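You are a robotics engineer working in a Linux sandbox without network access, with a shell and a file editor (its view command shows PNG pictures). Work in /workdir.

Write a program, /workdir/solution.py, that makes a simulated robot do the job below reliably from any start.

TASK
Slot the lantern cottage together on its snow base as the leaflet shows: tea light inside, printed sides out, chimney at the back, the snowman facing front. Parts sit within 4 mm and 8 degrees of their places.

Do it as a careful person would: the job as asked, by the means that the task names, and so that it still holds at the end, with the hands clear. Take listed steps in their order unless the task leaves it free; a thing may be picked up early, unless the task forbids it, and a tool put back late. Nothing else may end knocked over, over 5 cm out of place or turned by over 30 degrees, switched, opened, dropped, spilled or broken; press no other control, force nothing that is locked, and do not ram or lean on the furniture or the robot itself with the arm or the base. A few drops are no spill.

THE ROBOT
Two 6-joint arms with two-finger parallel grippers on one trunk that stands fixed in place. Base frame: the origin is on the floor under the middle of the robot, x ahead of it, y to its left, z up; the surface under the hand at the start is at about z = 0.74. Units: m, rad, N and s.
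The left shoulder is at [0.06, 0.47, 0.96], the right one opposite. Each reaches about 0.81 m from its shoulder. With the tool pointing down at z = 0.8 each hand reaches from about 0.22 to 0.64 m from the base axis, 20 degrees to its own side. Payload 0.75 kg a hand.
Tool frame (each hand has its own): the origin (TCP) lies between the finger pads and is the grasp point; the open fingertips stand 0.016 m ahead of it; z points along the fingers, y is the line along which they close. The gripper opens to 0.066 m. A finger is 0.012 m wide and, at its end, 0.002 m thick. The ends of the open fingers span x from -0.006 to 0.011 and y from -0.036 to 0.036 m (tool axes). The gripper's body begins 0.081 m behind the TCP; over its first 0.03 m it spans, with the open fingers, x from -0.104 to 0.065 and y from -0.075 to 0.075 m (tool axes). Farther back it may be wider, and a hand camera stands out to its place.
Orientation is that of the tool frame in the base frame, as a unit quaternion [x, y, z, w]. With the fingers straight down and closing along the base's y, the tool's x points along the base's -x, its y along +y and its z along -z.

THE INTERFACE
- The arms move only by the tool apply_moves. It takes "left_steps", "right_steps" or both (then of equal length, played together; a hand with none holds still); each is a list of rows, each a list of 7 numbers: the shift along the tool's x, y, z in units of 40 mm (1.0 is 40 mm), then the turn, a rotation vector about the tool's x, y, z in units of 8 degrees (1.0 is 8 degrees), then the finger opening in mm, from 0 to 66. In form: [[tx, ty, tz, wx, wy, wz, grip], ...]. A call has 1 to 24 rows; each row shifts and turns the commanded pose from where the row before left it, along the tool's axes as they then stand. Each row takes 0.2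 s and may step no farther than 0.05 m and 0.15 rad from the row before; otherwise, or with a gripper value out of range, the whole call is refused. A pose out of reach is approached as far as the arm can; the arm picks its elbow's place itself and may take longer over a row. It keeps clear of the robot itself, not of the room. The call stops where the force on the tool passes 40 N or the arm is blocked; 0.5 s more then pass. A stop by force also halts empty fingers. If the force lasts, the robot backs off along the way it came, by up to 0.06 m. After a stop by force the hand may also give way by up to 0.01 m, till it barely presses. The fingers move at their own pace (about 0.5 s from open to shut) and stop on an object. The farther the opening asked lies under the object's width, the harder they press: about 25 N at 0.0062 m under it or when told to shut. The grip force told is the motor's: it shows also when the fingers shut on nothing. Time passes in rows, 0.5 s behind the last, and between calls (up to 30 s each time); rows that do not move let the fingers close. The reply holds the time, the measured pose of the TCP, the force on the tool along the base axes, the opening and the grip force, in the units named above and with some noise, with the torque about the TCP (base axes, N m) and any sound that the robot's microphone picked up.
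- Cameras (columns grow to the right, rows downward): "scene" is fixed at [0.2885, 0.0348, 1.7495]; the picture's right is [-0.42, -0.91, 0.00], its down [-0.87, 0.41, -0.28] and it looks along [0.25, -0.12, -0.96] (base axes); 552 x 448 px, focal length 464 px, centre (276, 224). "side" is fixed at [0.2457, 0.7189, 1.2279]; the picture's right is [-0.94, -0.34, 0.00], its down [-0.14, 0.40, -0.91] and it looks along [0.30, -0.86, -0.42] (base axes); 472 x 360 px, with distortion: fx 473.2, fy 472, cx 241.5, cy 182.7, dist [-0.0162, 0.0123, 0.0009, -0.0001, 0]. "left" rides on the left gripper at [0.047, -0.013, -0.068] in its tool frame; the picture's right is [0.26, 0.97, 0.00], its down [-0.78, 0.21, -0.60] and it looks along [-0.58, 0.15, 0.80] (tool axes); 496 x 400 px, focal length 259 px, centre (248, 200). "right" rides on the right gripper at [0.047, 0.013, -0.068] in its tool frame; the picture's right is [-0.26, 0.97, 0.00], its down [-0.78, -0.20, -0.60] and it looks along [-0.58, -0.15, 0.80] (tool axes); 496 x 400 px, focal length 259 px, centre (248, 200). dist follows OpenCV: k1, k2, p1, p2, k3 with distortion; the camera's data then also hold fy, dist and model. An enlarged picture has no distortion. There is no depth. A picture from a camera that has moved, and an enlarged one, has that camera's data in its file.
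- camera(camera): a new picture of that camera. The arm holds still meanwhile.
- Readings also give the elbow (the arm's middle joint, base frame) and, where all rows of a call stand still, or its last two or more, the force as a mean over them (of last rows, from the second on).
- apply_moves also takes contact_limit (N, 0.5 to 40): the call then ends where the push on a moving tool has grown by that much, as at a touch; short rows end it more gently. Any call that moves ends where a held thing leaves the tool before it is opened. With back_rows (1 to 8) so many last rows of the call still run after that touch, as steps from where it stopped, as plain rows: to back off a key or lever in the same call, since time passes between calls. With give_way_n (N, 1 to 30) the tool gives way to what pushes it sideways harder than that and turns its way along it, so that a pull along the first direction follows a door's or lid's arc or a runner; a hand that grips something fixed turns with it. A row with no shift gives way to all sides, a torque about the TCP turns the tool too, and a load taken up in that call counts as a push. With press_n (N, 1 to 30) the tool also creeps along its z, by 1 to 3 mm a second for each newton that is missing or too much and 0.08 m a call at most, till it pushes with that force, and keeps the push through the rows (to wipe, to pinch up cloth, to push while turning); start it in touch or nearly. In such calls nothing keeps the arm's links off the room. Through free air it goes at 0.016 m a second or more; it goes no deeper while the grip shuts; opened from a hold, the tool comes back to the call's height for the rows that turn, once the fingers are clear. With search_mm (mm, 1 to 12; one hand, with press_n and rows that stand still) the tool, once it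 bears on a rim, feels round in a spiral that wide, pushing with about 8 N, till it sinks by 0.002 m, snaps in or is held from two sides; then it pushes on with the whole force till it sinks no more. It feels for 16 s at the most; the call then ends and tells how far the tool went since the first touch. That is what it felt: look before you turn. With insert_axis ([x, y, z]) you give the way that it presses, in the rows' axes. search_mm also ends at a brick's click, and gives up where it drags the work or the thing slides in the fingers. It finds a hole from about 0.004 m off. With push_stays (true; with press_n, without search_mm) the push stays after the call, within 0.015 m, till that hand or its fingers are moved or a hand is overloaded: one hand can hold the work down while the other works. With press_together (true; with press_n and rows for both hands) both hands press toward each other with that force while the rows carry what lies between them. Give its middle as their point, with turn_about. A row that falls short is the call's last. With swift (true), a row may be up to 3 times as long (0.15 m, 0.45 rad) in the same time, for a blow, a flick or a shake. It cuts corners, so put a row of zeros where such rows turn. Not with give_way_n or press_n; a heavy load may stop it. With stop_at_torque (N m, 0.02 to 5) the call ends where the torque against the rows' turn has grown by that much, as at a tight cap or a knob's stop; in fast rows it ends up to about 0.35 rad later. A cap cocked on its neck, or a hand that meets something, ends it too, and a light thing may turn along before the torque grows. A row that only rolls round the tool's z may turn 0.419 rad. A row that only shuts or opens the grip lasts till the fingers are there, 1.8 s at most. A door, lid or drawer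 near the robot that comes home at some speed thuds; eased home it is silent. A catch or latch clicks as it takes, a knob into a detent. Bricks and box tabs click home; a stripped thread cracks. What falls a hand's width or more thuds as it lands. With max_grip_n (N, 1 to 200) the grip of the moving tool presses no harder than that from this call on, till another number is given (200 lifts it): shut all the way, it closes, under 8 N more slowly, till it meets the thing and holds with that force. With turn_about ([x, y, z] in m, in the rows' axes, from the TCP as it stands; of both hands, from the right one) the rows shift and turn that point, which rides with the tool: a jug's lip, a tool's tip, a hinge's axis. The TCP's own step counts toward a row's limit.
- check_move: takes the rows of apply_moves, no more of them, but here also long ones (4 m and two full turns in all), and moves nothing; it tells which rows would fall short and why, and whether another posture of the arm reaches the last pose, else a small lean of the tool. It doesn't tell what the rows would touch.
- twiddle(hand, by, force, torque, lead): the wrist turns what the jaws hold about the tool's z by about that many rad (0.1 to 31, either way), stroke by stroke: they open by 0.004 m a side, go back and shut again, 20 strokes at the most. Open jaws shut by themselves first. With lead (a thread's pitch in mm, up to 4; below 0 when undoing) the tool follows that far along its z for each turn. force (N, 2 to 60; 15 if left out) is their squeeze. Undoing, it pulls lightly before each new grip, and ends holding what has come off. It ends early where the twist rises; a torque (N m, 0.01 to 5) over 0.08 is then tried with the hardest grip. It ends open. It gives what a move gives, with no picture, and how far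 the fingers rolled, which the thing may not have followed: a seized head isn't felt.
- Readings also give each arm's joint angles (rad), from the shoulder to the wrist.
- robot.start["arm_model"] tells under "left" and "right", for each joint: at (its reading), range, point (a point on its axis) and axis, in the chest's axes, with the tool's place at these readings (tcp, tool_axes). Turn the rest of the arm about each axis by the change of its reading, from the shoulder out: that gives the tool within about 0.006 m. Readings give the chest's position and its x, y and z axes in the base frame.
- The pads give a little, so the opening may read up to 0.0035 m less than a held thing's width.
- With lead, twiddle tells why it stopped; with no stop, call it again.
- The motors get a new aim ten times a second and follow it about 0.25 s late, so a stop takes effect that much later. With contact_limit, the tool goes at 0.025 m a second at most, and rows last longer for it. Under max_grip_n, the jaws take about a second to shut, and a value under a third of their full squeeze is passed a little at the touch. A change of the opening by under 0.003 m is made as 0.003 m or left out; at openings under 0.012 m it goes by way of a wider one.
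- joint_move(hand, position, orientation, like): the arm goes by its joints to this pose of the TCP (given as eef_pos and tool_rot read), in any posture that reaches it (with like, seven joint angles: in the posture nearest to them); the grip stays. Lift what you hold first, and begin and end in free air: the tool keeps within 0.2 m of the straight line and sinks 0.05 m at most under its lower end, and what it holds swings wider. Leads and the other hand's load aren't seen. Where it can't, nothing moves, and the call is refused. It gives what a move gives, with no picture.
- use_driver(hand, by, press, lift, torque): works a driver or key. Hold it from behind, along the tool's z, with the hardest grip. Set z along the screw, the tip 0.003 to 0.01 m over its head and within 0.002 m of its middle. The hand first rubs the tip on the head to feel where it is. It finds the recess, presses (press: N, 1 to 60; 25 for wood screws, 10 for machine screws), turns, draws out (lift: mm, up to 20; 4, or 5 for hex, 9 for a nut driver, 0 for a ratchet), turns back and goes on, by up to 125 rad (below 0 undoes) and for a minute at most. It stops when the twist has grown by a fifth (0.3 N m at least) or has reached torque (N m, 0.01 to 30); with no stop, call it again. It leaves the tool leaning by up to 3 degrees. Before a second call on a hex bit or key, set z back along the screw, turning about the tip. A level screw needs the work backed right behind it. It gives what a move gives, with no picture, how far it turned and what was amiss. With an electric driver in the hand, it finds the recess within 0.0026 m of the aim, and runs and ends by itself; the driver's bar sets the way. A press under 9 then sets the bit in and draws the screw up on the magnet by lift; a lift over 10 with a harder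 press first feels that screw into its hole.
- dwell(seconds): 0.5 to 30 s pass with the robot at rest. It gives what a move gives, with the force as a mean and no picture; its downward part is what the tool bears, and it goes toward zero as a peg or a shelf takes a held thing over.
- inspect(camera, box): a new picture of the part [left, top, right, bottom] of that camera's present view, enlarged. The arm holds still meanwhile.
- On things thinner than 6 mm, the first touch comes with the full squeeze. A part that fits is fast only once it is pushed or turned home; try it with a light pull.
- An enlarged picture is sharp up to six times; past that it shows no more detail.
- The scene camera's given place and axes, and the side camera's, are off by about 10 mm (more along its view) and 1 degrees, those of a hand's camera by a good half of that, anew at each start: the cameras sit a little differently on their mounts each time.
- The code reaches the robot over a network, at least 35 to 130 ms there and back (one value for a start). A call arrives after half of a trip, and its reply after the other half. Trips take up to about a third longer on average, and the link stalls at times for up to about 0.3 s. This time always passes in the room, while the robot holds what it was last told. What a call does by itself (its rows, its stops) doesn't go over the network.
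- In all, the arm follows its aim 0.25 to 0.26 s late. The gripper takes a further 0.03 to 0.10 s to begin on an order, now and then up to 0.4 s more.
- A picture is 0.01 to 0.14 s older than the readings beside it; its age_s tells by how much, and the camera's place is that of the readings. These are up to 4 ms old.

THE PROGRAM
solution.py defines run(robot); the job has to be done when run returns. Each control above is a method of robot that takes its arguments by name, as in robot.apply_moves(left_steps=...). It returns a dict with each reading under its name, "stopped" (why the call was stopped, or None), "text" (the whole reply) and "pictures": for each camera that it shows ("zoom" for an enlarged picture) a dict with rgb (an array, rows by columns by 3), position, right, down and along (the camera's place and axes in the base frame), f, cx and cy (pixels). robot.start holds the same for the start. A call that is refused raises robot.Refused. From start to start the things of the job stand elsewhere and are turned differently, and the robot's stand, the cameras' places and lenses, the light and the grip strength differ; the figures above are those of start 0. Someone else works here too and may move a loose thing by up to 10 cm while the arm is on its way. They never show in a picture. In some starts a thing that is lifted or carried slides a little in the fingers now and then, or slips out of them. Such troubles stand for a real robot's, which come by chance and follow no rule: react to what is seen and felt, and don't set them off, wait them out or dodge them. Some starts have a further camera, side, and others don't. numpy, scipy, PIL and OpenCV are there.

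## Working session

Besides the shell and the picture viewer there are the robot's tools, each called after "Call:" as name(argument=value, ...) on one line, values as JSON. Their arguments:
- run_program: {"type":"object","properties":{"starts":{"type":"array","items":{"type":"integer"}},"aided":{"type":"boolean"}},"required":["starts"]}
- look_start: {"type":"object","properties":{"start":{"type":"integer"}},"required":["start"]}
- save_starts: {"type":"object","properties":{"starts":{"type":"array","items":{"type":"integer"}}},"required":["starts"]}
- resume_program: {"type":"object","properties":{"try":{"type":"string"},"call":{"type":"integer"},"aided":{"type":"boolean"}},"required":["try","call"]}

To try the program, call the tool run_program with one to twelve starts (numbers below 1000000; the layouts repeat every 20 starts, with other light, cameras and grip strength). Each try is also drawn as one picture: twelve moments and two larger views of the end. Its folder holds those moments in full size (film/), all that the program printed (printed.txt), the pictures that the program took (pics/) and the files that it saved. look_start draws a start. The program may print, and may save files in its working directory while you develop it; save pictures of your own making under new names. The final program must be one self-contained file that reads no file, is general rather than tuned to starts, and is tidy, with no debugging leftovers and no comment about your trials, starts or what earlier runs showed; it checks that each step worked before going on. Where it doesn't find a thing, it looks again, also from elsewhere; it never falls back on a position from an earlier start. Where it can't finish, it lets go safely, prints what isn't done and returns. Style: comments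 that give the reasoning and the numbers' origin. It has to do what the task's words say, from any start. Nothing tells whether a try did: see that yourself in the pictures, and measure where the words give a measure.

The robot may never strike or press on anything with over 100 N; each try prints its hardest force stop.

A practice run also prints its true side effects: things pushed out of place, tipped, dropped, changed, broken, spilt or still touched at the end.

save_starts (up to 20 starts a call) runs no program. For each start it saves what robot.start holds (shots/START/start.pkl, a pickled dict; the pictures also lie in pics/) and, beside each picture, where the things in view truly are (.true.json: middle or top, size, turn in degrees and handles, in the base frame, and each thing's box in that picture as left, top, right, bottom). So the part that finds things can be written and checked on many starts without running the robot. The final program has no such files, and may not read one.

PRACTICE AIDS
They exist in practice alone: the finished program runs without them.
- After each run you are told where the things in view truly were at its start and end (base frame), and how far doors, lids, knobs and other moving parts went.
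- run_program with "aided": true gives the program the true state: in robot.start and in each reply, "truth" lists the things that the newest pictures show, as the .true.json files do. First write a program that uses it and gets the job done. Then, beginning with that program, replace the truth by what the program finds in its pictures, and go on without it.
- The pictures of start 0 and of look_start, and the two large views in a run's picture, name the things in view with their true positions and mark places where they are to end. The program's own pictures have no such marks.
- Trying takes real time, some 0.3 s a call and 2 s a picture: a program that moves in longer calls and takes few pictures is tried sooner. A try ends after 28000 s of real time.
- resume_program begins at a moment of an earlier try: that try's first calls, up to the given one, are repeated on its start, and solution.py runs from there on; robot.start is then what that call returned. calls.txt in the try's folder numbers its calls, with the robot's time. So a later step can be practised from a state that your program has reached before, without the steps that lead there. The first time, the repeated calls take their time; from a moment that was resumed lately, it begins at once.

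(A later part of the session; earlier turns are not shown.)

```bash
cd /workdir; cat dev/p6_arm.py dev/p5_link.py
```

```text
# ---------------------------------------------------------------------------------------------
# Where the hands truly are. The readings are off by some millimetres and degrees, smoothly with
# the posture, so a Kalman filter learns an error for each joint along with the board's pose.
# ---------------------------------------------------------------------------------------------

def adjoint(pose):
    """Carries a small shift and turn from a pose's own axes into those it is given in."""
    rot, out = pose[:3, :3], np.zeros((6, 6))
    out[:3, :3] = out[3:, 3:] = rot
    out[:3, 3:] = np.cross(pose[:3, 3], rot.T).T * DEG
    return out


class Reckoner:
    """The state: the board's pose, then for each arm six joint errors and the tool's offset."""

    def __init__(self, board):
        self.board = board
        self.errors, self.offsets = [np.zeros(6), np.zeros(6)], [np.eye(4), np.eye(4)]
        self.seen_at = [None, None]
        # In mm and degrees: the fixed cameras are off by about 10 mm and 1 degree, the fingertips by 2 to 6 degrees.
        self.cov = np.diag(np.square([15, 15, 8, 0.4, 0.4, 2] + [1, 1, 1.5, 2, 2, 2, 2, 2, 2, 1, 1, 1] * 2))

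    def hand_at(self, arm, joints):
        """The hand's pose on the board when the joints read so."""
        return inverse(self.board) @ arm.link.forward(joints + self.errors[arm.index])[0] @ self.offsets[arm.index]

    def joints_for(self, arm, pose, near):
        """What the joints must read for the hand to have this pose on the board, or None."""
        errors = self.errors[arm.index]
        joints = arm.link.solve(self.board @ pose @ inverse(self.offsets[arm.index]), near + errors)
        return None if joints is None else joints - errors

    def expect(self, arm):
        """How the hand's pose depends on the state, the state's spread here, and the pose's spread."""
        first, last = 6 + 12 * arm.index, self.seen_at[arm.index]
        cov = self.cov.copy()
        if last is not None:  # the errors change by about a hundredth of the joints' travel
            drift = min(0.008 * np.linalg.norm(arm.joints - last), 0.5) * np.array([0.3, 0.5, 0.7, 1, 1, 1])
            cov[first:first + 6, first:first + 6] += np.diag(drift ** 2)
        tool, slopes = arm.link.forward(arm.joints)
        rows = np.zeros((6, len(cov)))
        rows[:, :6] = -adjoint(inverse(arm.hand.pose))
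        rows[:, first:first + 6] = np.kron(np.eye(2), tool[:3, :3].T) @ slopes
        rows[:, first + 6:first + 12] = np.eye(6)
        return rows, cov, rows @ cov @ rows.T + np.diag(np.square([0.4, 0.4, 0.4, 0.1, 0.1, 0.1]))

    def learn(self, arm, expectation, change, spread):
        """Takes over what a fit found: a change of the hand's pose, and the spread that is left."""
        rows, cov, before = expectation
        gain = cov @ rows.T @ np.linalg.inv(before)
        step = (gain @ change).reshape(-1, 6)
        self.cov = cov - gain @ (before - spread) @ gain.T
        self.board = self.board @ to_pose(step[0])
        for k in (0, 1):
            self.errors[k] = self.errors[k] + step[1 + 2 * k]
            self.offsets[k] = self.offsets[k] @ to_pose(step[2 + 2 * k])
        self.seen_at[arm.index] = arm.joints.copy()

    def doubt_board(self, mm, degrees):
        """The board may have moved by about this much."""
        self.cov[:6, :6] += np.diag(np.square([mm, mm, 0, 0, 0, degrees]))


# ---------------------------------------------------------------------------------------------
# Moving. Friction lets each joint rest anywhere in a band around its aim, so the aim is set
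# ahead by half that band in the direction in which the joint is to go.
# ---------------------------------------------------------------------------------------------

FRICTION = np.array([0.16, 0.75, 0.25, 0.12, 0.15, 0.2])  # half the band, degrees, from the readings
STRETCH = 592.0  # shoulder to wrist: 606 mm with a straight elbow, less a margin for the errors
WRIST = (0.0, 0.0, -200.0)  # where the last three axes meet, in the tool's frame
TRUNK_FRONT, TRUNK_TOP = 175.0, 990.0  # base frame: what check_move allows, and 15 mm more
WALL_SIDE = 578.0  # the room's wall is 600 mm to the right of where the base is found; less a margin


class Trouble(Exception):
    """Something didn't work; the step may be tried afresh."""


class Lost(Trouble):
    """A part isn't where it was believed to be."""


class Hopeless(Exception):
    """Trying again would be of no use."""


def read_pose(readings, side):
    rot = Rotation.from_quat(readings[side + "_tool_rot"]).as_matrix()
    return frame(rot, 1000 * np.array(readings[side + "_eef_pos"]))


def camera_pose(data):
    return squared_up(frame(np.c_[data["right"], data["down"], data["along"]], 1000 * np.array(data["position"])))


def eased(gap, pace):
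    """Shares of a way, one for each row of at most pace (mm) and 7.8 degrees.

    They start and end slowly, so that the joints don't overshoot.
    """
    least = max(np.linalg.norm(gap[:3]) / pace, np.linalg.norm(gap[3:]) / 7.8)
    middles = np.arange(max(2, np.ceil(min(1.6 * least, least + 3)))) + 0.5
    speeds = np.minimum(np.minimum(middles, middles[::-1]), 3)
    return np.r_[0, np.cumsum(speeds)] / speeds.sum()


class Arm:
    """One arm. Its hand's pose is on the board; its aim and its reading are in the base frame."""

    def __init__(self, rig, side):
        start = rig.robot.start
        self.rig, self.side, self.index = rig, side, ("left", "right").index(side)
        chest = squared_up(frame(np.array(start["chest axes"]).T, 1000 * np.array(start["chest position"])))
        self.link = Linkage(start["arm_model"][side], chest)
        self.aim = read_pose(start, side)  # the commanded pose, from which the next row starts
        self.sag = np.array([0, -0.5, 0, 0, 0, 0])  # the middle of the friction band; it is learnt
        self.ways = None  # in which direction each joint goes along the latest path
        self.grip = 66.0
        self.hand = Node(name=side + " hand")
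        self.camera = Node(inverse(self.aim) @ camera_pose(start["pictures"][side]), self.hand)
        self.tips = [Node(parent=self.hand, shape=finger_shape(s, FINGER[:2]), sharp=False) for s in (1, -1)]
        self.roots = [Node(parent=tip, shape=finger_shape(s, FINGER[1:]), sharp=False)
                      for s, tip in zip((1, -1), self.tips)]
        self.wrist = Node(parent=self.hand, shape=wrist_shape(), sharp=False)
        self.update(start)

    def update(self, readings):
        self.reading = read_pose(readings, self.side)
        # The joints are told to 0.1 degrees; the tool's pose, told to 0.1 mm, refines them.
        coarse = np.array(readings[self.side + "_joint angles"])[self.link.used] / DEG
        tool, slopes = self.link.forward(coarse)
        weights = np.array([0.4, 0.4, 0.4, 0.5, 0.5, 0.5])
        self.joints = coarse + np.linalg.lstsq(np.r_[slopes * weights[:, None], np.eye(6)], np.r_[
            gap_between(tool, self.reading) * weights, np.zeros(6)], rcond=None)[0]
        self.opening = 1000 * readings[self.side + "_opening"]
        for sign, tip in zip((1, -1), self.tips):
            tip.pose = shift(y=sign * self.opening / 2)
        self.hand.pose = self.rig.reckoner.hand_at(self, self.joints)

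    def barred(self, pose):
        """The wrist would meet the room's wall, or the trunk, where the robot stops short without a word."""
        x, y, z = apply(self.rig.reckoner.board @ pose, np.r_[self.wrist.shape.points(), [WRIST]]).T
        return ((x < TRUNK_FRONT) & (z < TRUNK_TOP) | (y < self.rig.home[1, 3] - WALL_SIDE)).any()

    def posture(self, pose):
        """The joints for a pose on the board with the elbow up and the wrist unflipped, or None."""
        world = self.rig.reckoner.board @ pose
        reach = apply(world, WRIST) - self.link.shoulder
        if not 200 < np.linalg.norm(reach) < STRETCH or self.barred(pose):
            return None
        guess = np.array([heading(reach) * self.link.axes[0, 2], 25, 75, 0, 80, 0])
        guess[5] = min(range(-150, 151, 60), key=lambda roll: np.linalg.norm(
            gap_between(self.link.forward(np.r_[guess[:5], roll])[0], world)[3:]))
        joints = self.rig.reckoner.joints_for(self, pose, guess)
        if joints is None:
            return None
        joints[5] = wrap(joints[5])
        low, high = self.link.limits.T
        return joints if joints[4] > 20 and (joints > low + 5).all() and (joints < high - 5).all() else None

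    def line(self, goal, pace=20, start=None):
        """The joints along a straight way to a pose on the board."""
        path = [self.joints if start is None else start]
        begin = self.rig.reckoner.hand_at(self, path[0])
        gap = gap_between(begin, goal)
        for share in eased(gap, pace)[1:]:
            path.append(self.rig.reckoner.joints_for(self, moved_by(begin, gap * share), path[-1]))
            if path[-1] is None:
                raise Trouble(f"the {self.side} arm can't reach")
        return path

    def swing(self, start, end):
        """The joints along an even way between two postures, well within the 50 mm that a row may go."""
        poses = [self.link.forward(start + (end - start) * s)[0] for s in np.linspace(0, 1, 9)]
        longest = np.max([np.abs(gap_between(a, b)) for a, b in zip(poses, poses[1:])], 0)
        return [start + (end - start) * s for s in eased(8 * longest, 38)]

    def aims_along(self, path):
        """The poses to command for a path. The first only takes up the friction."""
        ways = np.diff(path, axis=0)
        self.ways = np.sign(ways) * (np.abs(ways).sum(0) > 0.03)
        leads = self.sag + FRICTION * np.r_[self.ways[:1], self.ways]
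        return [self.link.forward(joints + lead)[0] for joints, lead in zip(path, leads)]

    def rows_to(self, aims):
        """The rows that lead the commanded pose through the aims."""
        rows = []
        for aim in aims:
            gap = gap_between(self.aim, aim)
            parts = int(max(np.linalg.norm(gap[:3]) / 48, np.linalg.norm(gap[3:]) / 8.3)) + 1
            for _ in range(parts):
                after = moved_by(self.aim, gap / parts)
                rows.append([*(to_six(inverse(self.aim) @ after) / [40, 40, 40, 8, 8, 8]).tolist(), self.grip])
                self.aim = after
        return rows

    def lag(self):
        """How far each joint trails its aim."""
        aimed = self.link.solve(self.aim, self.joints)
        return self.sag if aimed is None else aimed - self.joints

    def learn_sag(self, path):
        """After a path through free air, the joints' lag tells where their friction bands lie."""
        lag, ways = self.lag(), self.ways[-1]
        moved = (self.joints - path[max(len(path) - 6, 0)]) * ways > 0.15
        self.sag = np.where(moved, 0.4 * self.sag + 0.6 * (lag - FRICTION * ways), self.sag)
        self.sag = np.clip(self.sag, lag - FRICTION, lag + FRICTION)

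    def follow(self, path, learn=True):
        self.rig.together({self: path}, learn)

    def aim_at(self, postures):
        """Commands these joint angles as they are, a row for each."""
        self.rig.play({self: self.rows_to([self.link.forward(joints)[0] for joints in postures])})

        self.grip = float(opening)
        self.rig.play({self: self.rows_to([self.aim] * 2)})

    def nudged(self, joints, point, place):
        """The joints that bring a point of the hand to a place nearby, with three joints alone.

        Joints that stay put add no friction errors. Shoulder, elbow and forearm follow small
        steps best; where the forearm has too short a lever, the arm's first joint stands in.
        """
        joints = joints.copy()
        for _ in range(2):
            spots = [apply(self.rig.reckoner.hand_at(self, joints + step), point)
                     for step in np.r_[np.zeros((1, 6)), 0.1 * np.eye(6)]]
            slopes = (np.array(spots[1:]) - spots[0]).T / 0.1
            used = [1, 2, 3] if np.linalg.svd(slopes[:, 1:4])[1][-1] > 1.8 else [0, 1, 2]  # mm a degree
            joints[used] += np.linalg.solve(slopes[:, used], place - spots[0])
        return joints

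    def settle(self, point, place, slack, tries=6):
        """Brings a point of the hand down to a place, within about slack sideways.

        Friction makes like strokes miss alike, so the stroke is repeated and trimmed by the mean miss.
        The joints take a run-up each time, or a small trim would be lost in their friction.
        """
        rest, target = self.nudged(self.joints, point, place), np.array(place, float)
        run_up = self.nudged(rest, point, target + 7 * Z_AXIS) - rest
        run_up = np.copysign(np.maximum(np.abs(run_up), [0, 0, 0.3, 0.7, 0, 0]), run_up)
        lead = FRICTION * np.sign(run_up) * (np.abs(run_up) > 0.01)
        target[2] += 1.5  # the soft joints let it sag, and it mustn't touch yet
        for stroke in range(tries):
            end = self.nudged(rest, point, target) + self.sag
            self.aim_at([end + offset for offset in (run_up + lead, run_up + lead, 0.4 * run_up - lead, -lead)])
            miss = place - apply(self.hand.pose, point)
            if np.abs(miss[:2]).max() < slack + 0.1 * stroke and abs(miss[2]) < 1.8:
                return True
            target += np.clip(miss, -3.5, 3.5) * max(1 / (stroke + 1), 0.45)
        return False

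    def sink(self, point, depth):
        """Carries on downward from the commanded pose, so that the joints keep their lag."""
        spot, lag = apply(self.hand.pose, point), self.lag()
        self.aim_at([self.nudged(self.joints, point, spot - share * depth * Z_AXIS) + lag
                     for share in np.linspace(0, 1, int(depth / 3.1) + 2)[1:]])

    def dip(self, point, depth):
        """Goes down, or up, by the shoulder alone. The other joints stay put, so a point keeps its line."""
        step, lag = np.eye(6)[1], self.lag().copy()
        rate = (apply(self.rig.reckoner.hand_at(self, self.joints + step), point) - apply(self.hand.pose, point))[2]
        way = np.sign(-depth / rate)
        lag[1] = self.sag[1] + way * max(way * (lag[1] - self.sag[1]), FRICTION[1])
        self.aim_at([self.joints + lag - share * depth / rate * step
                     for share in np.linspace(0, 1, int(abs(depth) / 2.5) + 2)[1:]])

    def relax(self):
        """Takes the push off whatever the hand holds or touches."""
        self.aim_at([self.joints + self.sag] * 2)


class Rig:
    """The robot's calls, with the arms' state kept up to date."""

    def __init__(self, robot, board):
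        self.robot, self.reckoner = robot, Reckoner(board)
        self.home = board  # where the board lay at first
        self.arms = self.left, self.right = Arm(self, "left"), Arm(self, "right")

    def together(self, paths, learn=True):
        """Moves each arm along its path of joint angles, and checks that it arrived."""
        self.play({arm: arm.rows_to(arm.aims_along(path)) for arm, path in paths.items()})
        for arm, path in paths.items():
            if np.linalg.norm((arm.link.forward(path[-1])[0] - arm.reading)[:3, 3]) > 16:  # sag explains 10 mm
                raise Trouble(f"the {arm.side} hand didn't get there")
            if learn:
                arm.learn_sag(path)

    def set_grips(self, opening):
        for arm in self.arms:
            arm.grip = float(opening)
        self.play({arm: arm.rows_to([arm.aim] * 3) for arm in self.arms})

    def play(self, rows):
        """Sends each arm's rows; the one with fewer holds still at its end."""
        longest = max(len(own) for own in rows.values())
        steps = {arm.side + "_steps": own + [[0.0] * 6 + [arm.grip]] * (longest - len(own))
                 for arm, own in rows.items()}
        calls = -(-longest // 24)  # a call takes 24 rows at most
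        for chunk in np.array_split(np.arange(longest), calls):
            try:
                reply = self.robot.apply_moves(**{key: own[chunk[0]:chunk[-1] + 1] for key, own in steps.items()})
            except self.robot.Refused as refusal:
                stopped = f"refused: {refusal}"
            else:
                stopped = reply["stopped"]
                for arm in self.arms:
                    arm.update(reply)
            if stopped:
                for arm in rows:
                    arm.aim = arm.reading
                raise Trouble(f"the move was stopped: {stopped}")


# ---------------------------------------------------------------------------------------------
# An arm's kinematics, from the robot's own model. Joint angles are in degrees.
# ---------------------------------------------------------------------------------------------

def gap_between(start, end):
    """The shift and the turn from one pose to another, in the axes that both are given in."""
    return np.r_[end[:3, 3] - start[:3, 3], to_six(end @ inverse(start))[3:]]


def moved_by(pose, gap):
    return frame(to_pose(gap)[:3, :3] @ pose[:3, :3], pose[:3, 3] + gap[:3])


class Linkage:
    def __init__(self, model, chest):
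        self.used = [i for i, axis in enumerate(model["axis"]) if any(axis)]
        self.zero = np.array(model["at"])[self.used] / DEG
        self.limits = np.array(model["range"])[self.used] / DEG
        self.points = apply(chest, 1000 * np.array(model["point"])[self.used])
        self.axes = np.array([unit(model["axis"][i]) for i in self.used]) @ chest[:3, :3].T
        self.tool = squared_up(chest @ frame(np.array(model["tool_axes"]).T, 1000 * np.array(model["tcp"])))
        self.shoulder = self.points[1]

    def forward(self, joints):
        """The tool's pose, and how it shifts and turns for a degree of each joint."""
        turns = Rotation.from_rotvec(self.axes * (joints - self.zero)[:, None] * DEG).as_matrix()
        chain, axes, points = np.eye(4), [], []
        for axis, point, rot in zip(self.axes, self.points, turns):
            axes.append(chain[:3, :3] @ axis)
            points.append(apply(chain, point))
            chain = chain @ frame(rot, point - rot @ point)
        tool = chain @ self.tool
        return tool, np.c_[np.cross(axes, tool[:3, 3] - np.array(points)) * DEG, axes].T

    def solve(self, pose, joints):
        """The joint angles near the given ones that reach the pose, or None."""
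        for _ in range(40):
            tool, slopes = self.forward(joints)
            gap = gap_between(tool, pose)
            if np.abs(gap).max() < 0.005:
                return joints
            step = np.linalg.solve(slopes.T @ slopes + 1e-3 * np.eye(6), slopes.T @ gap)
            joints = joints + step * min(1, 20 / np.abs(step).max())
        return None
```

```bash
cd /workdir; cat dev/p7_scene.py
```

```text
# ---------------------------------------------------------------------------------------------
# What is known of the scene, and how pictures keep it up to date.
# ---------------------------------------------------------------------------------------------

BOARD_Z = 750.0  # the table at 740 mm and the board's 10 mm; the fits refine it
FLAT = [1, 1, 0.05, 0.05, 0.05, 1]  # the freedom of a thing that lies on a level surface
SLOTTED = [0.5, 0.5, 0.3, 0.3, 1.5, 0.5]  # and the play of a plate in a slot: mm and degrees
LOOSE_FIT = [1, 1, 1, 1.5, 1.5, 1.5]  # what a part that was let go may have moved by
SLANT = 4.4  # a 3 mm plate in its 3.6 mm slot stands upright, or has tipped this far to either side


def pointing_down(x, y, z, yaw):
    return shift(x, y, z) @ turn(Z_AXIS, yaw) @ turn(Y_AXIS, 180)


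def find_board(shots):
    """The board's rough pose in the base frame: the blue field with the white base in it."""
    # Each camera votes for the 5 mm cells of the table that it sees as blue.
    pitch, corner = 5, np.array([-100.0, -900.0])
    grid = np.stack(np.meshgrid(np.arange(240), np.arange(360), indexing="ij"), -1) * pitch + corner
    ground = np.concatenate([grid, np.full((*grid.shape[:2], 1), BOARD_Z)], -1)
    votes = np.zeros(grid.shape[:2], np.float32)
    for data in shots:
        picture = Picture(data, Node(camera_pose(data)))
        points = apply(inverse(picture.camera.pose), ground)
        uv = picture.pixel(np.where(points[..., 2:] > 1, points, [1e3, 1e3, 1]))
        colours = sample(picture.smoothed(1.0), uv)
        told = picture.inside(uv) & (colours.max(-1) > 60)  # the black robot tells nothing
        wood = np.percentile(features(picture.smoothed(1.0))[..., 1], 90)  # the blue lies 0.65 under it
        votes += np.where(features(colours)[..., 1] < wood - 0.5, 1, -1) * told
    # The board's pattern is then laid over the votes at each place and turn.
    span = np.stack(np.meshgrid(*[np.arange(-90, 91) * pitch] * 2, indexing="ij"), -1)
    best = []
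    for yaw in range(-30, 31, 3):
        own = span @ turn(Z_AXIS, yaw)[:2, :2]
        beyond = np.maximum(BOARD_LOW - own, own - BOARD_HIGH).max(-1)
        blue = (beyond < 0) & (np.abs(own) > (75, 122)).any(-1)
        scores = cv2.filter2D(votes, -1, np.where(blue, 1, -0.6 * (beyond < 30)).astype(np.float32),
                              borderType=cv2.BORDER_CONSTANT)
        best.append((scores.max(), yaw, *grid.reshape(-1, 2)[scores.argmax()]))
    score, yaw, x, y = max(best)
    return shift(x, y, BOARD_Z) @ turn(Z_AXIS, yaw) if score > 1500 else None  # 6000 cells are blue


def unlikeness(error):
    """The size of a difference of features, capped; being darker counts little, as shadows do that."""
    weighted = error * np.where(error[..., :1] < 0, [0.35, 1, 1], [0.7, 1, 1])
    return np.minimum(np.linalg.norm(weighted, axis=-1), 0.5)


def on_board(points, margin=0):
    return ((points[..., :2] > BOARD_LOW - margin) & (points[..., :2] < BOARD_HIGH + margin)).all(-1)


def floor_under(points, margin=0):
    """The height of the snow base, the board or the table at these places."""
    on_base = (np.abs(points[..., :2]) < (75 + margin, 122 + margin)).all(-1)
    return np.where(on_base, BASE_TOP, np.where(on_board(points, margin), 0, TABLE_Z))


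class Part(Node):
    """A part of the kit.

    goals: its poses on its support, any of which will do. gates: the heights over the goal at
    which it meets a slot or a rim on the way down. grips: the hand's poses in its own frame.
    width: its size between the fingers.
    """

    def __init__(self, name, shape, support, goals, gates, grips, width):
        super().__init__(shape=shape, name=name)
        self.support, self.goals, self.gates, self.grips = support, goals, gates, grips
        self.width = width
        self.opening, self.release = width + 22, width + 12  # to come at it, and to leave it in a tight place
        self.corners = shape.edges().reshape(-1, 3)
        self.middle = (self.corners.min(0) + self.corners.max(0)) / 2
        self.radius = np.ptp(self.corners, axis=0).mean() / 2
        self.lead = np.array([0, 0, self.corners[:, 2].min()])  # the point that meets a gate first
        self.vain = []  # the grips at which a hand has failed to arrive or to see it
        self.searches = 0
        self.rack = None  # its pose in its rack, if it has one
        self.loose = False  # it is no plate, and may lie about anywhere
        self.rests = []  # the ways in which it may lie on a level surface
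        self.spread = np.diag(np.square(SLOTTED))  # the covariance of its pose as last seen
        self.zoom = 2.5  # for the last look before it goes in
        self.drop = 0.0  # how far above its place it is let go
        self.slant = 0.0  # how far it is to lean toward its printed side for the time being
        self.knocked = False  # it has met a rim since it was last seen, which may have turned it in the fingers
        self.awkward = False  # it lies where the arm that is to put it in can't take it
        self.known = self.placed = False

    def grounded(self, pose):
        """This pose, raised or lowered until the part's lowest corner is at height zero."""
        return shift(z=-apply(pose, self.corners)[:, 2].min()) @ pose

    def may_rest(self, pose, yaws):
        self.rests += [turn(Z_AXIS, yaw) @ self.grounded(pose) for yaw in yaws]

    def freedom(self, mm, degrees):
        """The covariance of a loose part's pose: it lies level unless it may lean on an edge."""
        points = apply(self.pose, self.corners)
        level = np.ptp(floor_under(points)) == 0 and on_board(points).all() == on_board(points, 10).any()
        sigmas = np.multiply(FLAT if level else 1.3, [mm, mm, mm, degrees, degrees, degrees])
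        carry = adjoint(frame(self.pose[:3, :3].T, self.middle))
        return carry @ np.diag(sigmas ** 2) @ carry.T

    def stances(self):
        """The poses that it may have taken by now without leaving its place."""
        if self.name == "roof":  # it slides along its ridge
            return [self.pose @ shift(x) for x in (0, 5, -5)]
        if self.loose or isinstance(self.support, Part) and self.pose[2, 3] > RACK_TOP:  # a fir's foot holds its top
            return [self.pose]
        upright = self.pose @ turn(Y_AXIS, np.arcsin(self.pose[2, 0]) / DEG)
        return [upright @ turn(Y_AXIS, lean) for lean in (0, SLANT, -SLANT)]

    def footing(self):
        """Where its support belongs, also if that isn't there yet."""
        support = self.support
        return support.footing() @ support.goals[0] if isinstance(support, Part) else support.world()

    def error(self):
        """The shift of its middle and its turn to the nearest of its places in the leaflet."""
        places = [self.footing() @ goal @ turn(Y_AXIS, -self.slant) for goal in self.goals]
        gaps = [gap_between(self.world() @ shift(*self.middle), place @ shift(*self.middle)) for place in places]
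        return min(gaps, key=lambda gap: np.linalg.norm(gap[3:]))

    def sits(self):
        """Whether it is well within the task's 4 mm and 8 degrees of its place.

        Under the roof's weight a gable goes on tipping from about 2 degrees on, and a wall mustn't be in its way.
        """
        error = self.error()
        limit = 2.2 if "gable" in self.name else 3 if "wall" in self.name else 6
        return np.linalg.norm(error[:3]) < 3.3 and np.linalg.norm(error[3:] * [1, 1, self.name != "tea light"]) < limit


def make_parts(base):
    """The parts by name, with the plates in their racks."""
    parts = {}

    def add(name, *more):
        parts[name] = Part(name, *more)
        return parts[name]

    def around(pose, step):
        return [pose @ turn(Z_AXIS, yaw) for yaw in range(0, 360, step)]

    def plate(name, support, goals, gates, depth):
        shape = plate_shape(name)
        # The fingertips reach so deep from its top. Leaning a little keeps the hand off the house.
        # A gable is taken off its middle, or the camera would stand over its edge and miss its lower corner.
        top = shift(z=shape.edges()[..., 2].max() - depth)
        grips = [top @ turn(X_AXIS, lean) @ pointing_down(0, 0, FINGERTIP, yaw) @ shift(12 * ("gable" in name))
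                 for lean in (0, 15, -15) for yaw in (90, -90)]
        part = add(name, shape, support, goals, gates, grips, 3)
        part.pose = part.rack = shift(*RACKS[name][:2], RACK_TOP if name in SLOTS else 3)
        part.known = True

    def slotted(name, depth):
        x, y, yaw = SLOTS[name]
        plate(name, base, [shift(x, y, BASE_TOP) @ turn(Z_AXIS, yaw)], [TAB], depth)

    # They are listed in the leaflet's order.
    light = add("tea light", tea_light_shape(), base, around(shift(RING_X, 0, BASE_TOP), 15), [4],
                around(pointing_down(0, 0, 7 + FINGERTIP, 0), 30), 36)
    light.may_rest(np.eye(4), [0])
    for name, depth in (("door gable", 33), ("back gable", 33), ("right wall", 22), ("left wall", 22)):
        slotted(name, depth)
    # A block under the ridge, 13.7 mm deep, goes between the gables with 2 mm to spare at each end.
    roof = add("roof", roof_shape(), base, [shift(RING_X, 0, BASE_TOP + 54)], [13.7],
               around(pointing_down(1, 0, 48 + FINGERTIP, 0), 180), 3)
    roof.lead = np.array([0, 0, 28.2])
    roof.may_rest(np.eye(4), range(0, 360, 20))
    roof.zoom = light.zoom = 1  # enlarged, one fills the view and the other's faint edges get lost
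    # The chimney may lie in any way, so the hand may lean from its axis by up to nearly a half turn.
    grips = [side @ shift(z=height) @ turn(Y_AXIS, lean) @ pointing_down(0, 0, FINGERTIP - depth, roll)
             for lean, height, depth in ((0, 10, 6), (55, 12.5, 4.5), (70, 12.5, 5), (90, 12.5, 6), (145, 10, 4.5))
             for side in around(np.eye(4), 90) for roll in (0, 180)[:1 + (lean > 0)]]
    chimney = add("chimney", chimney_shape(), roof, around(shift(SOCKET_X, 0, SOCKET_TOP), 90), [PEG], grips, 16)
    # The roof lies loose on the gables. Dragged by 2 mm, it tips them over, so nothing is pushed home on it.
    roof.drop, chimney.drop = 3.0, 4.5
    chimney.rack = shift(*CHIMNEY_RACK, RACK_TOP)
    for lean in (0, 180, 90, 72, 108):  # on an end, on its side, or propped on the board's edge
        chimney.may_rest(turn(Y_AXIS, lean), range(0, 360 if lean % 180 else 90, 22))
    light.loose = roof.loose = chimney.loose = True
    slotted("tall fir foot", 20)
    slotted("short fir foot", 17)
    for size in ("tall", "short"):
        outline = OUTLINES[size + " fir foot"]
        plate(size + " fir top", parts[size + " fir foot"], [turn(Z_AXIS, a) for a in (90, -90)],
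              [outline[-3][1], outline[-1][1]], 30)
    slotted("snowman", 23)
    slotted("fence", 16)
    return parts


class Scene:
    """The models of everything in view, at the poses that the pictures have shown."""

    def __init__(self, rig):
        self.rig, self.robot, self.reckoner = rig, rig.robot, rig.reckoner
        self.board, self.base = Node(shape=board_shape()), Node(shape=base_shape())
        self.ring = Node(parent=self.base, shape=ring_shape(), sharp=False)  # its shading misleads
        # Under the roof the gaps between the plates are too fine and dark to tell anything: this fills them.
        self.core = Node(parent=self.base, shape=block(63, 84.4, BASE_TOP, 72, RED, RING_X), sharp=False)
        self.parts = make_parts(self.base)

    def things(self):
        return [self.board, self.base, self.ring] + [part for part in self.parts.values() if part.known]

    def bodies(self, viewer):
        """All that may show in a picture of this arm's camera."""
        hands = [node for arm in self.rig.arms for node in arm.tips + arm.roots + [arm.wrist] * (arm is not viewer)]
        return self.things() + hands + [self.core] * int(self.parts["roof"].placed)

    def snap(self, arm, point=None, zoom=1):
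        """A picture of a hand's camera, enlarged around a point of the board's frame if one is given."""
        if zoom == 1:
            return Picture(self.robot.camera(camera=arm.side)["pictures"][arm.side], arm.camera)
        view = Picture(self.robot.start["pictures"][arm.side], arm.camera)
        half = view.size / (2 * zoom)
        middle = np.clip(view.project(point), half, view.size - half)
        box = [int(round(v)) for v in (*(middle - half), *(middle + half))]
        return Picture(self.robot.inspect(camera=arm.side, box=box)["pictures"]["zoom"], arm.camera)

    def calibrate(self, arm):
        """Finds how the camera sits relative to the fingers, from their edges at three openings."""
        spread, mount = np.diag(np.square([5, 5, 6, 0.7, 0.7, 0.7])), arm.camera.pose
        guesses = sorted(itertools.product((0, -9, 9), repeat=3), key=np.linalg.norm)
        for tip in arm.tips:
            tip.sharp = True
        for opening, zoom, reaches in ((66, 1, (24, 14, 8, 4, 3)), (36, 2.2, (14, 7, 4)), (12, 2.6, (12, 6, 4))):
            arm.set_grip(opening)
            picture = self.snap(arm, arm.hand.pose[:3, 3], zoom).without_colours()
            results = []
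            for guess in guesses:
                arm.camera.pose = mount @ shift(*guess)
                fit = Fit(picture, arm.tips + arm.roots, {arm.camera: spread}, reaches, {arm.camera: mount})
                results.append((fit.support()[0], arm.camera.pose, fit.spread(arm.camera)))
                if results[-1][0] > 0.85:
                    break
            share, mount, spread = max(results, key=lambda result: result[0])
            arm.camera.pose, guesses = mount, guesses[:1]
        for tip in arm.tips:
            tip.sharp = False
        arm.grip = 66
        return share > 0.6

    def register(self, arm, picture, unsure, tries=2):
        """Fits the hand and the base to a picture. False if too few edges are where they should be."""
        expectation = self.reckoner.expect(arm)
        free = {arm.hand: expectation[2], self.base: np.multiply(FLAT, [0.4, 0.4, 1, 1, 1, 0.15])}
        prior, mount = {node: node.pose.copy() for node in free}, arm.camera.pose.copy()
        # On the base, the tea light hardly stands out, and the house's plates tip over at a touch.
        unsure = [*unsure, *(part for part in list(self.parts.values())[:5] if floor_under(part.world()[:3, 3]) > 0)]
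        bodies = [body.blunt() if body in unsure else body for body in self.bodies(arm)]
        fixed = [body for body in self.things() if not body.rides_on(arm.hand)]
        sigmas = np.sqrt(np.diag(expectation[2]))
        doubt = 2.5 * picture.f * (sigmas[:2].max() / arm.camera.world()[2, 3] + sigmas[3:].max() * DEG)  # px
        near = int(6 + picture.f / 130)
        best, poses, least = None, prior, 0.5
        for search in (doubt, 2 * doubt + 2 * near)[:tries]:
            if search > 1.3 * near:
                roll = 2 * sigmas[5] + 1
                picture.aim_camera(bodies, int(min(search, 110)), np.linspace(-roll, roll, 2 * int(roll / 2) + 1)
                                   if roll > 2 else (0,))
                arm.hand.pose, arm.camera.pose = arm.camera.world() @ inverse(mount), mount.copy()
            rounds = (2 * near,) * int(search > 4 * near) + (near, near // 2 + 1, 3)
            fit = Fit(picture, bodies, free, rounds, prior)
            share, hits = fit.support(fixed)
            if share > least and hits > (4 if share > 0.85 else 10):  # a held part may hide nearly all
                best, poses, least = fit, {node: node.pose for node in free}, share + 0.05
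            for node in free:
                node.pose = prior[node].copy()
            if least > 0.72:
                break
        for node in free:
            node.pose = poses[node]
        if best:
            change = to_six(inverse(prior[arm.hand]) @ arm.hand.pose)
            self.reckoner.learn(arm, expectation, change, best.spread(arm.hand))
        return best is not None

    def look(self, arm, unsure=(), point=None, zoom=1):
        """Takes a picture and fits the hand to it. An enlarged one may follow, which refines that if it can."""
        for _ in range(3):
            picture = self.snap(arm)
            if self.register(arm, picture, unsure):
                if zoom > 1:
                    picture = self.snap(arm, point, zoom)
                    self.register(arm, picture, unsure, 1)
                return picture
            self.reckoner.doubt_board(6, 1)
        raise Trouble("the board isn't seen where it should be")

    def scenery(self, arm, part):
        """All but this part, as things that only hide it or stand behind it."""
        return [body.blunt() for body in self.bodies(arm) if body is not part]

    def measure(self, picture, arm, part, guesses, spread):
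        """Fits a part from each guess of its pose and keeps the best. Returns how many marks it found, of how many."""
        bodies, near, results = self.scenery(arm, part) + [part], int(6 + picture.f / 130), []
        # How deep a held plate sits hardly shows, so all its guesses are drawn toward the first.
        prior = {part: guesses[0]} if part.parent else None
        for guess in guesses:
            part.pose = guess
            fit = Fit(picture, bodies, {part: spread}, (near, near // 2 + 1, 3), prior)
            share, found = fit.support()
            expected = sum(len(match[-1]) for match in fit.matches)
            results.append((share * np.sqrt(found) * (1 if results else 1.1), found, expected, part.pose))
        _, found, expected, part.pose = max(results, key=lambda result: result[0])
        return found, expected

    def sight(self, picture, arm, part, spread=LOOSE_FIT):
        """Measures how a part stands by now. It is "seen", or else "unclear" or "gone" and keeps its pose."""
        before = part.pose
        found, expected = self.measure(picture, arm, part, part.stances(), spread)
        if found > max(6, 0.45 * expected):  # shadows and blur may spoil up to half of the marks
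            return "seen"
        part.pose = before
        return "gone" if found < 0.25 * expected - 3 else "unclear"

    def check(self, arm, part, neighbours=()):
        """Looks whether a part sits in its place, and its neighbours still do. If it isn't seen, it is to be sought."""
        picture = self.look(arm, [part])
        for other in neighbours:
            self.sight(picture, arm, other)
            other.placed = other.sits()
        part.known = self.sight(picture, arm, part) == "seen"
        part.placed = part.known and part.sits()
        return part.placed

    def strangers(self, picture, arm, radius):
        """Places around the board where the picture shows something that no model explains.

        Returns them, the likeliest first, with the picture's colour cast.
        """
        error, owners = picture.misfit(self.bodies(arm))
        pixels = np.stack(np.meshgrid(*[np.arange(n, dtype=float) for n in picture.size]), -1)
        ground = picture.at_height(pixels, 0.5 * radius)
        near = ((ground[..., :2] > BOARD_LOW - 58) & (ground[..., :2] < BOARD_HIGH + [0, 90])).all(-1)
        near &= cv2.dilate((owners >= len(self.things())).astype(np.uint8), np.ones((25, 25), np.uint8)) == 0
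        odd, cast = np.zeros(near.shape, np.uint8), np.zeros(3)
        for index in (-1, 1, 0):  # the table, the base and the board, each against its own usual look
            own = near & (owners == index)
            if own.sum() > 500:
                cast = np.median(error[own], axis=0)
                odd[own] = unlikeness(error[own] - cast) > 0.22
        size = radius * picture.f / picture.camera.world()[2, 3]
        odd = cv2.morphologyEx(odd, cv2.MORPH_OPEN, np.ones((5, 5), np.uint8))  # thinner streaks are edges
        heat, places = cv2.GaussianBlur(odd.astype(np.float32), (0, 0), 0.6 * size), []
        while heat.max() > 0.22 and len(places) < 4:
            v, u = np.unravel_index(heat.argmax(), heat.shape)
            places.append(ground[v, u])
            cv2.circle(heat, (int(u), int(v)), int(2.5 * size), 0, -1)
        return places, cast

    def identify(self, picture, arm, part, place, cast):
        """Tries each way in which the part may rest near a place. True if the best explains the picture."""
        size = part.radius * picture.f / picture.camera.world()[2, 3]
        picture, others = picture.around(place, 3.5 * size + 10), self.scenery(arm, part)
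        image, without = features(picture.smoothed(0.8)) - cast, unlikeness(picture.misfit(others, cast)[0])
        reach, centre, before = int(1.2 * size), picture.project(place), part.pose

        def laid(rest, uv):
            """The part's pose if it rests so and its middle shows at this pixel."""
            middle = apply(rest, part.middle)
            floor = float(floor_under(picture.at_height(uv, middle[2])))
            return shift(*(picture.at_height(uv, middle[2] + floor) - middle)[:2], floor) @ rest

        # First its patches of colour are pushed over the picture, to where they explain it best.
        guesses = []
        for rest in part.rests:
            part.pose = laid(rest, centre)
            ids, _, _, colours = picture.draw([part])
            gains = np.zeros((2 * reach + 1,) * 2, np.float32)
            for face in np.setdiff1d(ids, 0):
                better = np.pad(without - unlikeness(image - features(colours[face])), reach)
                gains += cv2.matchTemplate(better.astype(np.float32), (ids == face).astype(np.float32), cv2.TM_CCORR)
            _, gain, _, move = cv2.minMaxLoc(gains)
            guesses.append((gain, laid(rest, centre + move - reach)))
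        guesses = [(pose, None) for _, pose in sorted(guesses, key=lambda guess: -guess[0])[:7]]
        if part.rack is not None and np.linalg.norm(place - apply(part.rack, part.middle)) < part.radius + 20:
            part.pose = part.rack
            guesses += [(stance, SLOTTED) for stance in part.stances()]
        # Then the edges decide among the best of these.
        results = [(0, 0, before, part.spread)]
        for pose, racked in guesses:
            part.pose = pose
            fit = Fit(picture, others + [part], {part: racked or part.freedom(4, 8)},
                      (int(0.2 * size) + 4, int(0.1 * size) + 3, 4, 3))
            error, owners = picture.misfit(others + [part], cast)
            gain = (without - unlikeness(error))[owners == len(others)].sum() / (np.pi * size ** 2)
            share, hits = fit.support()
            if share > 0.55 and hits > 12:  # it would look much the same standing where its rack is, but can't
                results.append((gain * share * (1.3 if racked else 1), share, part.pose, fit.spread(part)))
        score, _, pose, spread = max(results, key=lambda result: result[0])
        part.known = score > 0.025
        part.pose, part.spread = (pose, spread) if part.known else results[0][2:]
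        return part.known

    def search(self, picture, arm, part):
        """Seeks a part in its place if it was last there, and else wherever something odd shows."""
        if np.linalg.norm(part.error()[:3]) < 8 and self.sight(picture, arm, part) == "seen":
            part.known, part.placed = True, part.sits()
            return True
        places, cast = self.strangers(picture, arm, part.radius)
        last = apply(part.pose, part.middle)  # white things don't stand out on the snow
        places += [last] * int(picture.inside(picture.project(last)))
        if not any(self.identify(picture, arm, part, place, cast) for place in places):
            return False
        # A picture hardly tells how far off a thing is: if it seems sunk into what it lies on, it is nearer.
        points = apply(part.pose, part.shape.points())
        ray = picture.camera.world()[:3, 3] - points.mean(0)
        part.pose = shift(*ray / ray[2] * max((floor_under(points, -2) - points[:, 2]).max(), 0)) @ part.pose
        return True

    def obstacles(self, ignore):
        """A search tree of the surfaces that stand up from the board."""
        points = np.concatenate([apply(body.world(), body.shape.points()) for body in self.things()
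                                 if body not in ignore])
        return cKDTree(points[points[:, 2] > 1])

    def hull(self, arm, opening, held=()):
        """Points on the gripper and on what it holds, in its own frame."""
        points = [arm.wrist.shape.points()] + [apply(part.pose, part.shape.points()) for part in held]
        for sign, tip, root in zip((1, -1), arm.tips, arm.roots):
            points += [node.shape.points() + (0, sign * opening / 2, 0) for node in (tip, root)]
        return np.concatenate(points)


def room(tree, pose, points, enough=25):
    """How far the points of a body in this pose keep from the obstacles, up to enough."""
    return min(tree.query(apply(pose, points), distance_upper_bound=enough)[0].min(), enough)


def headroom(pose, points):
    """How far the points of a body in this pose keep above the board and the table."""
    points = apply(pose, points)
    return (points[:, 2] - np.where(on_board(points, 2), 0, TABLE_Z)).min()
```

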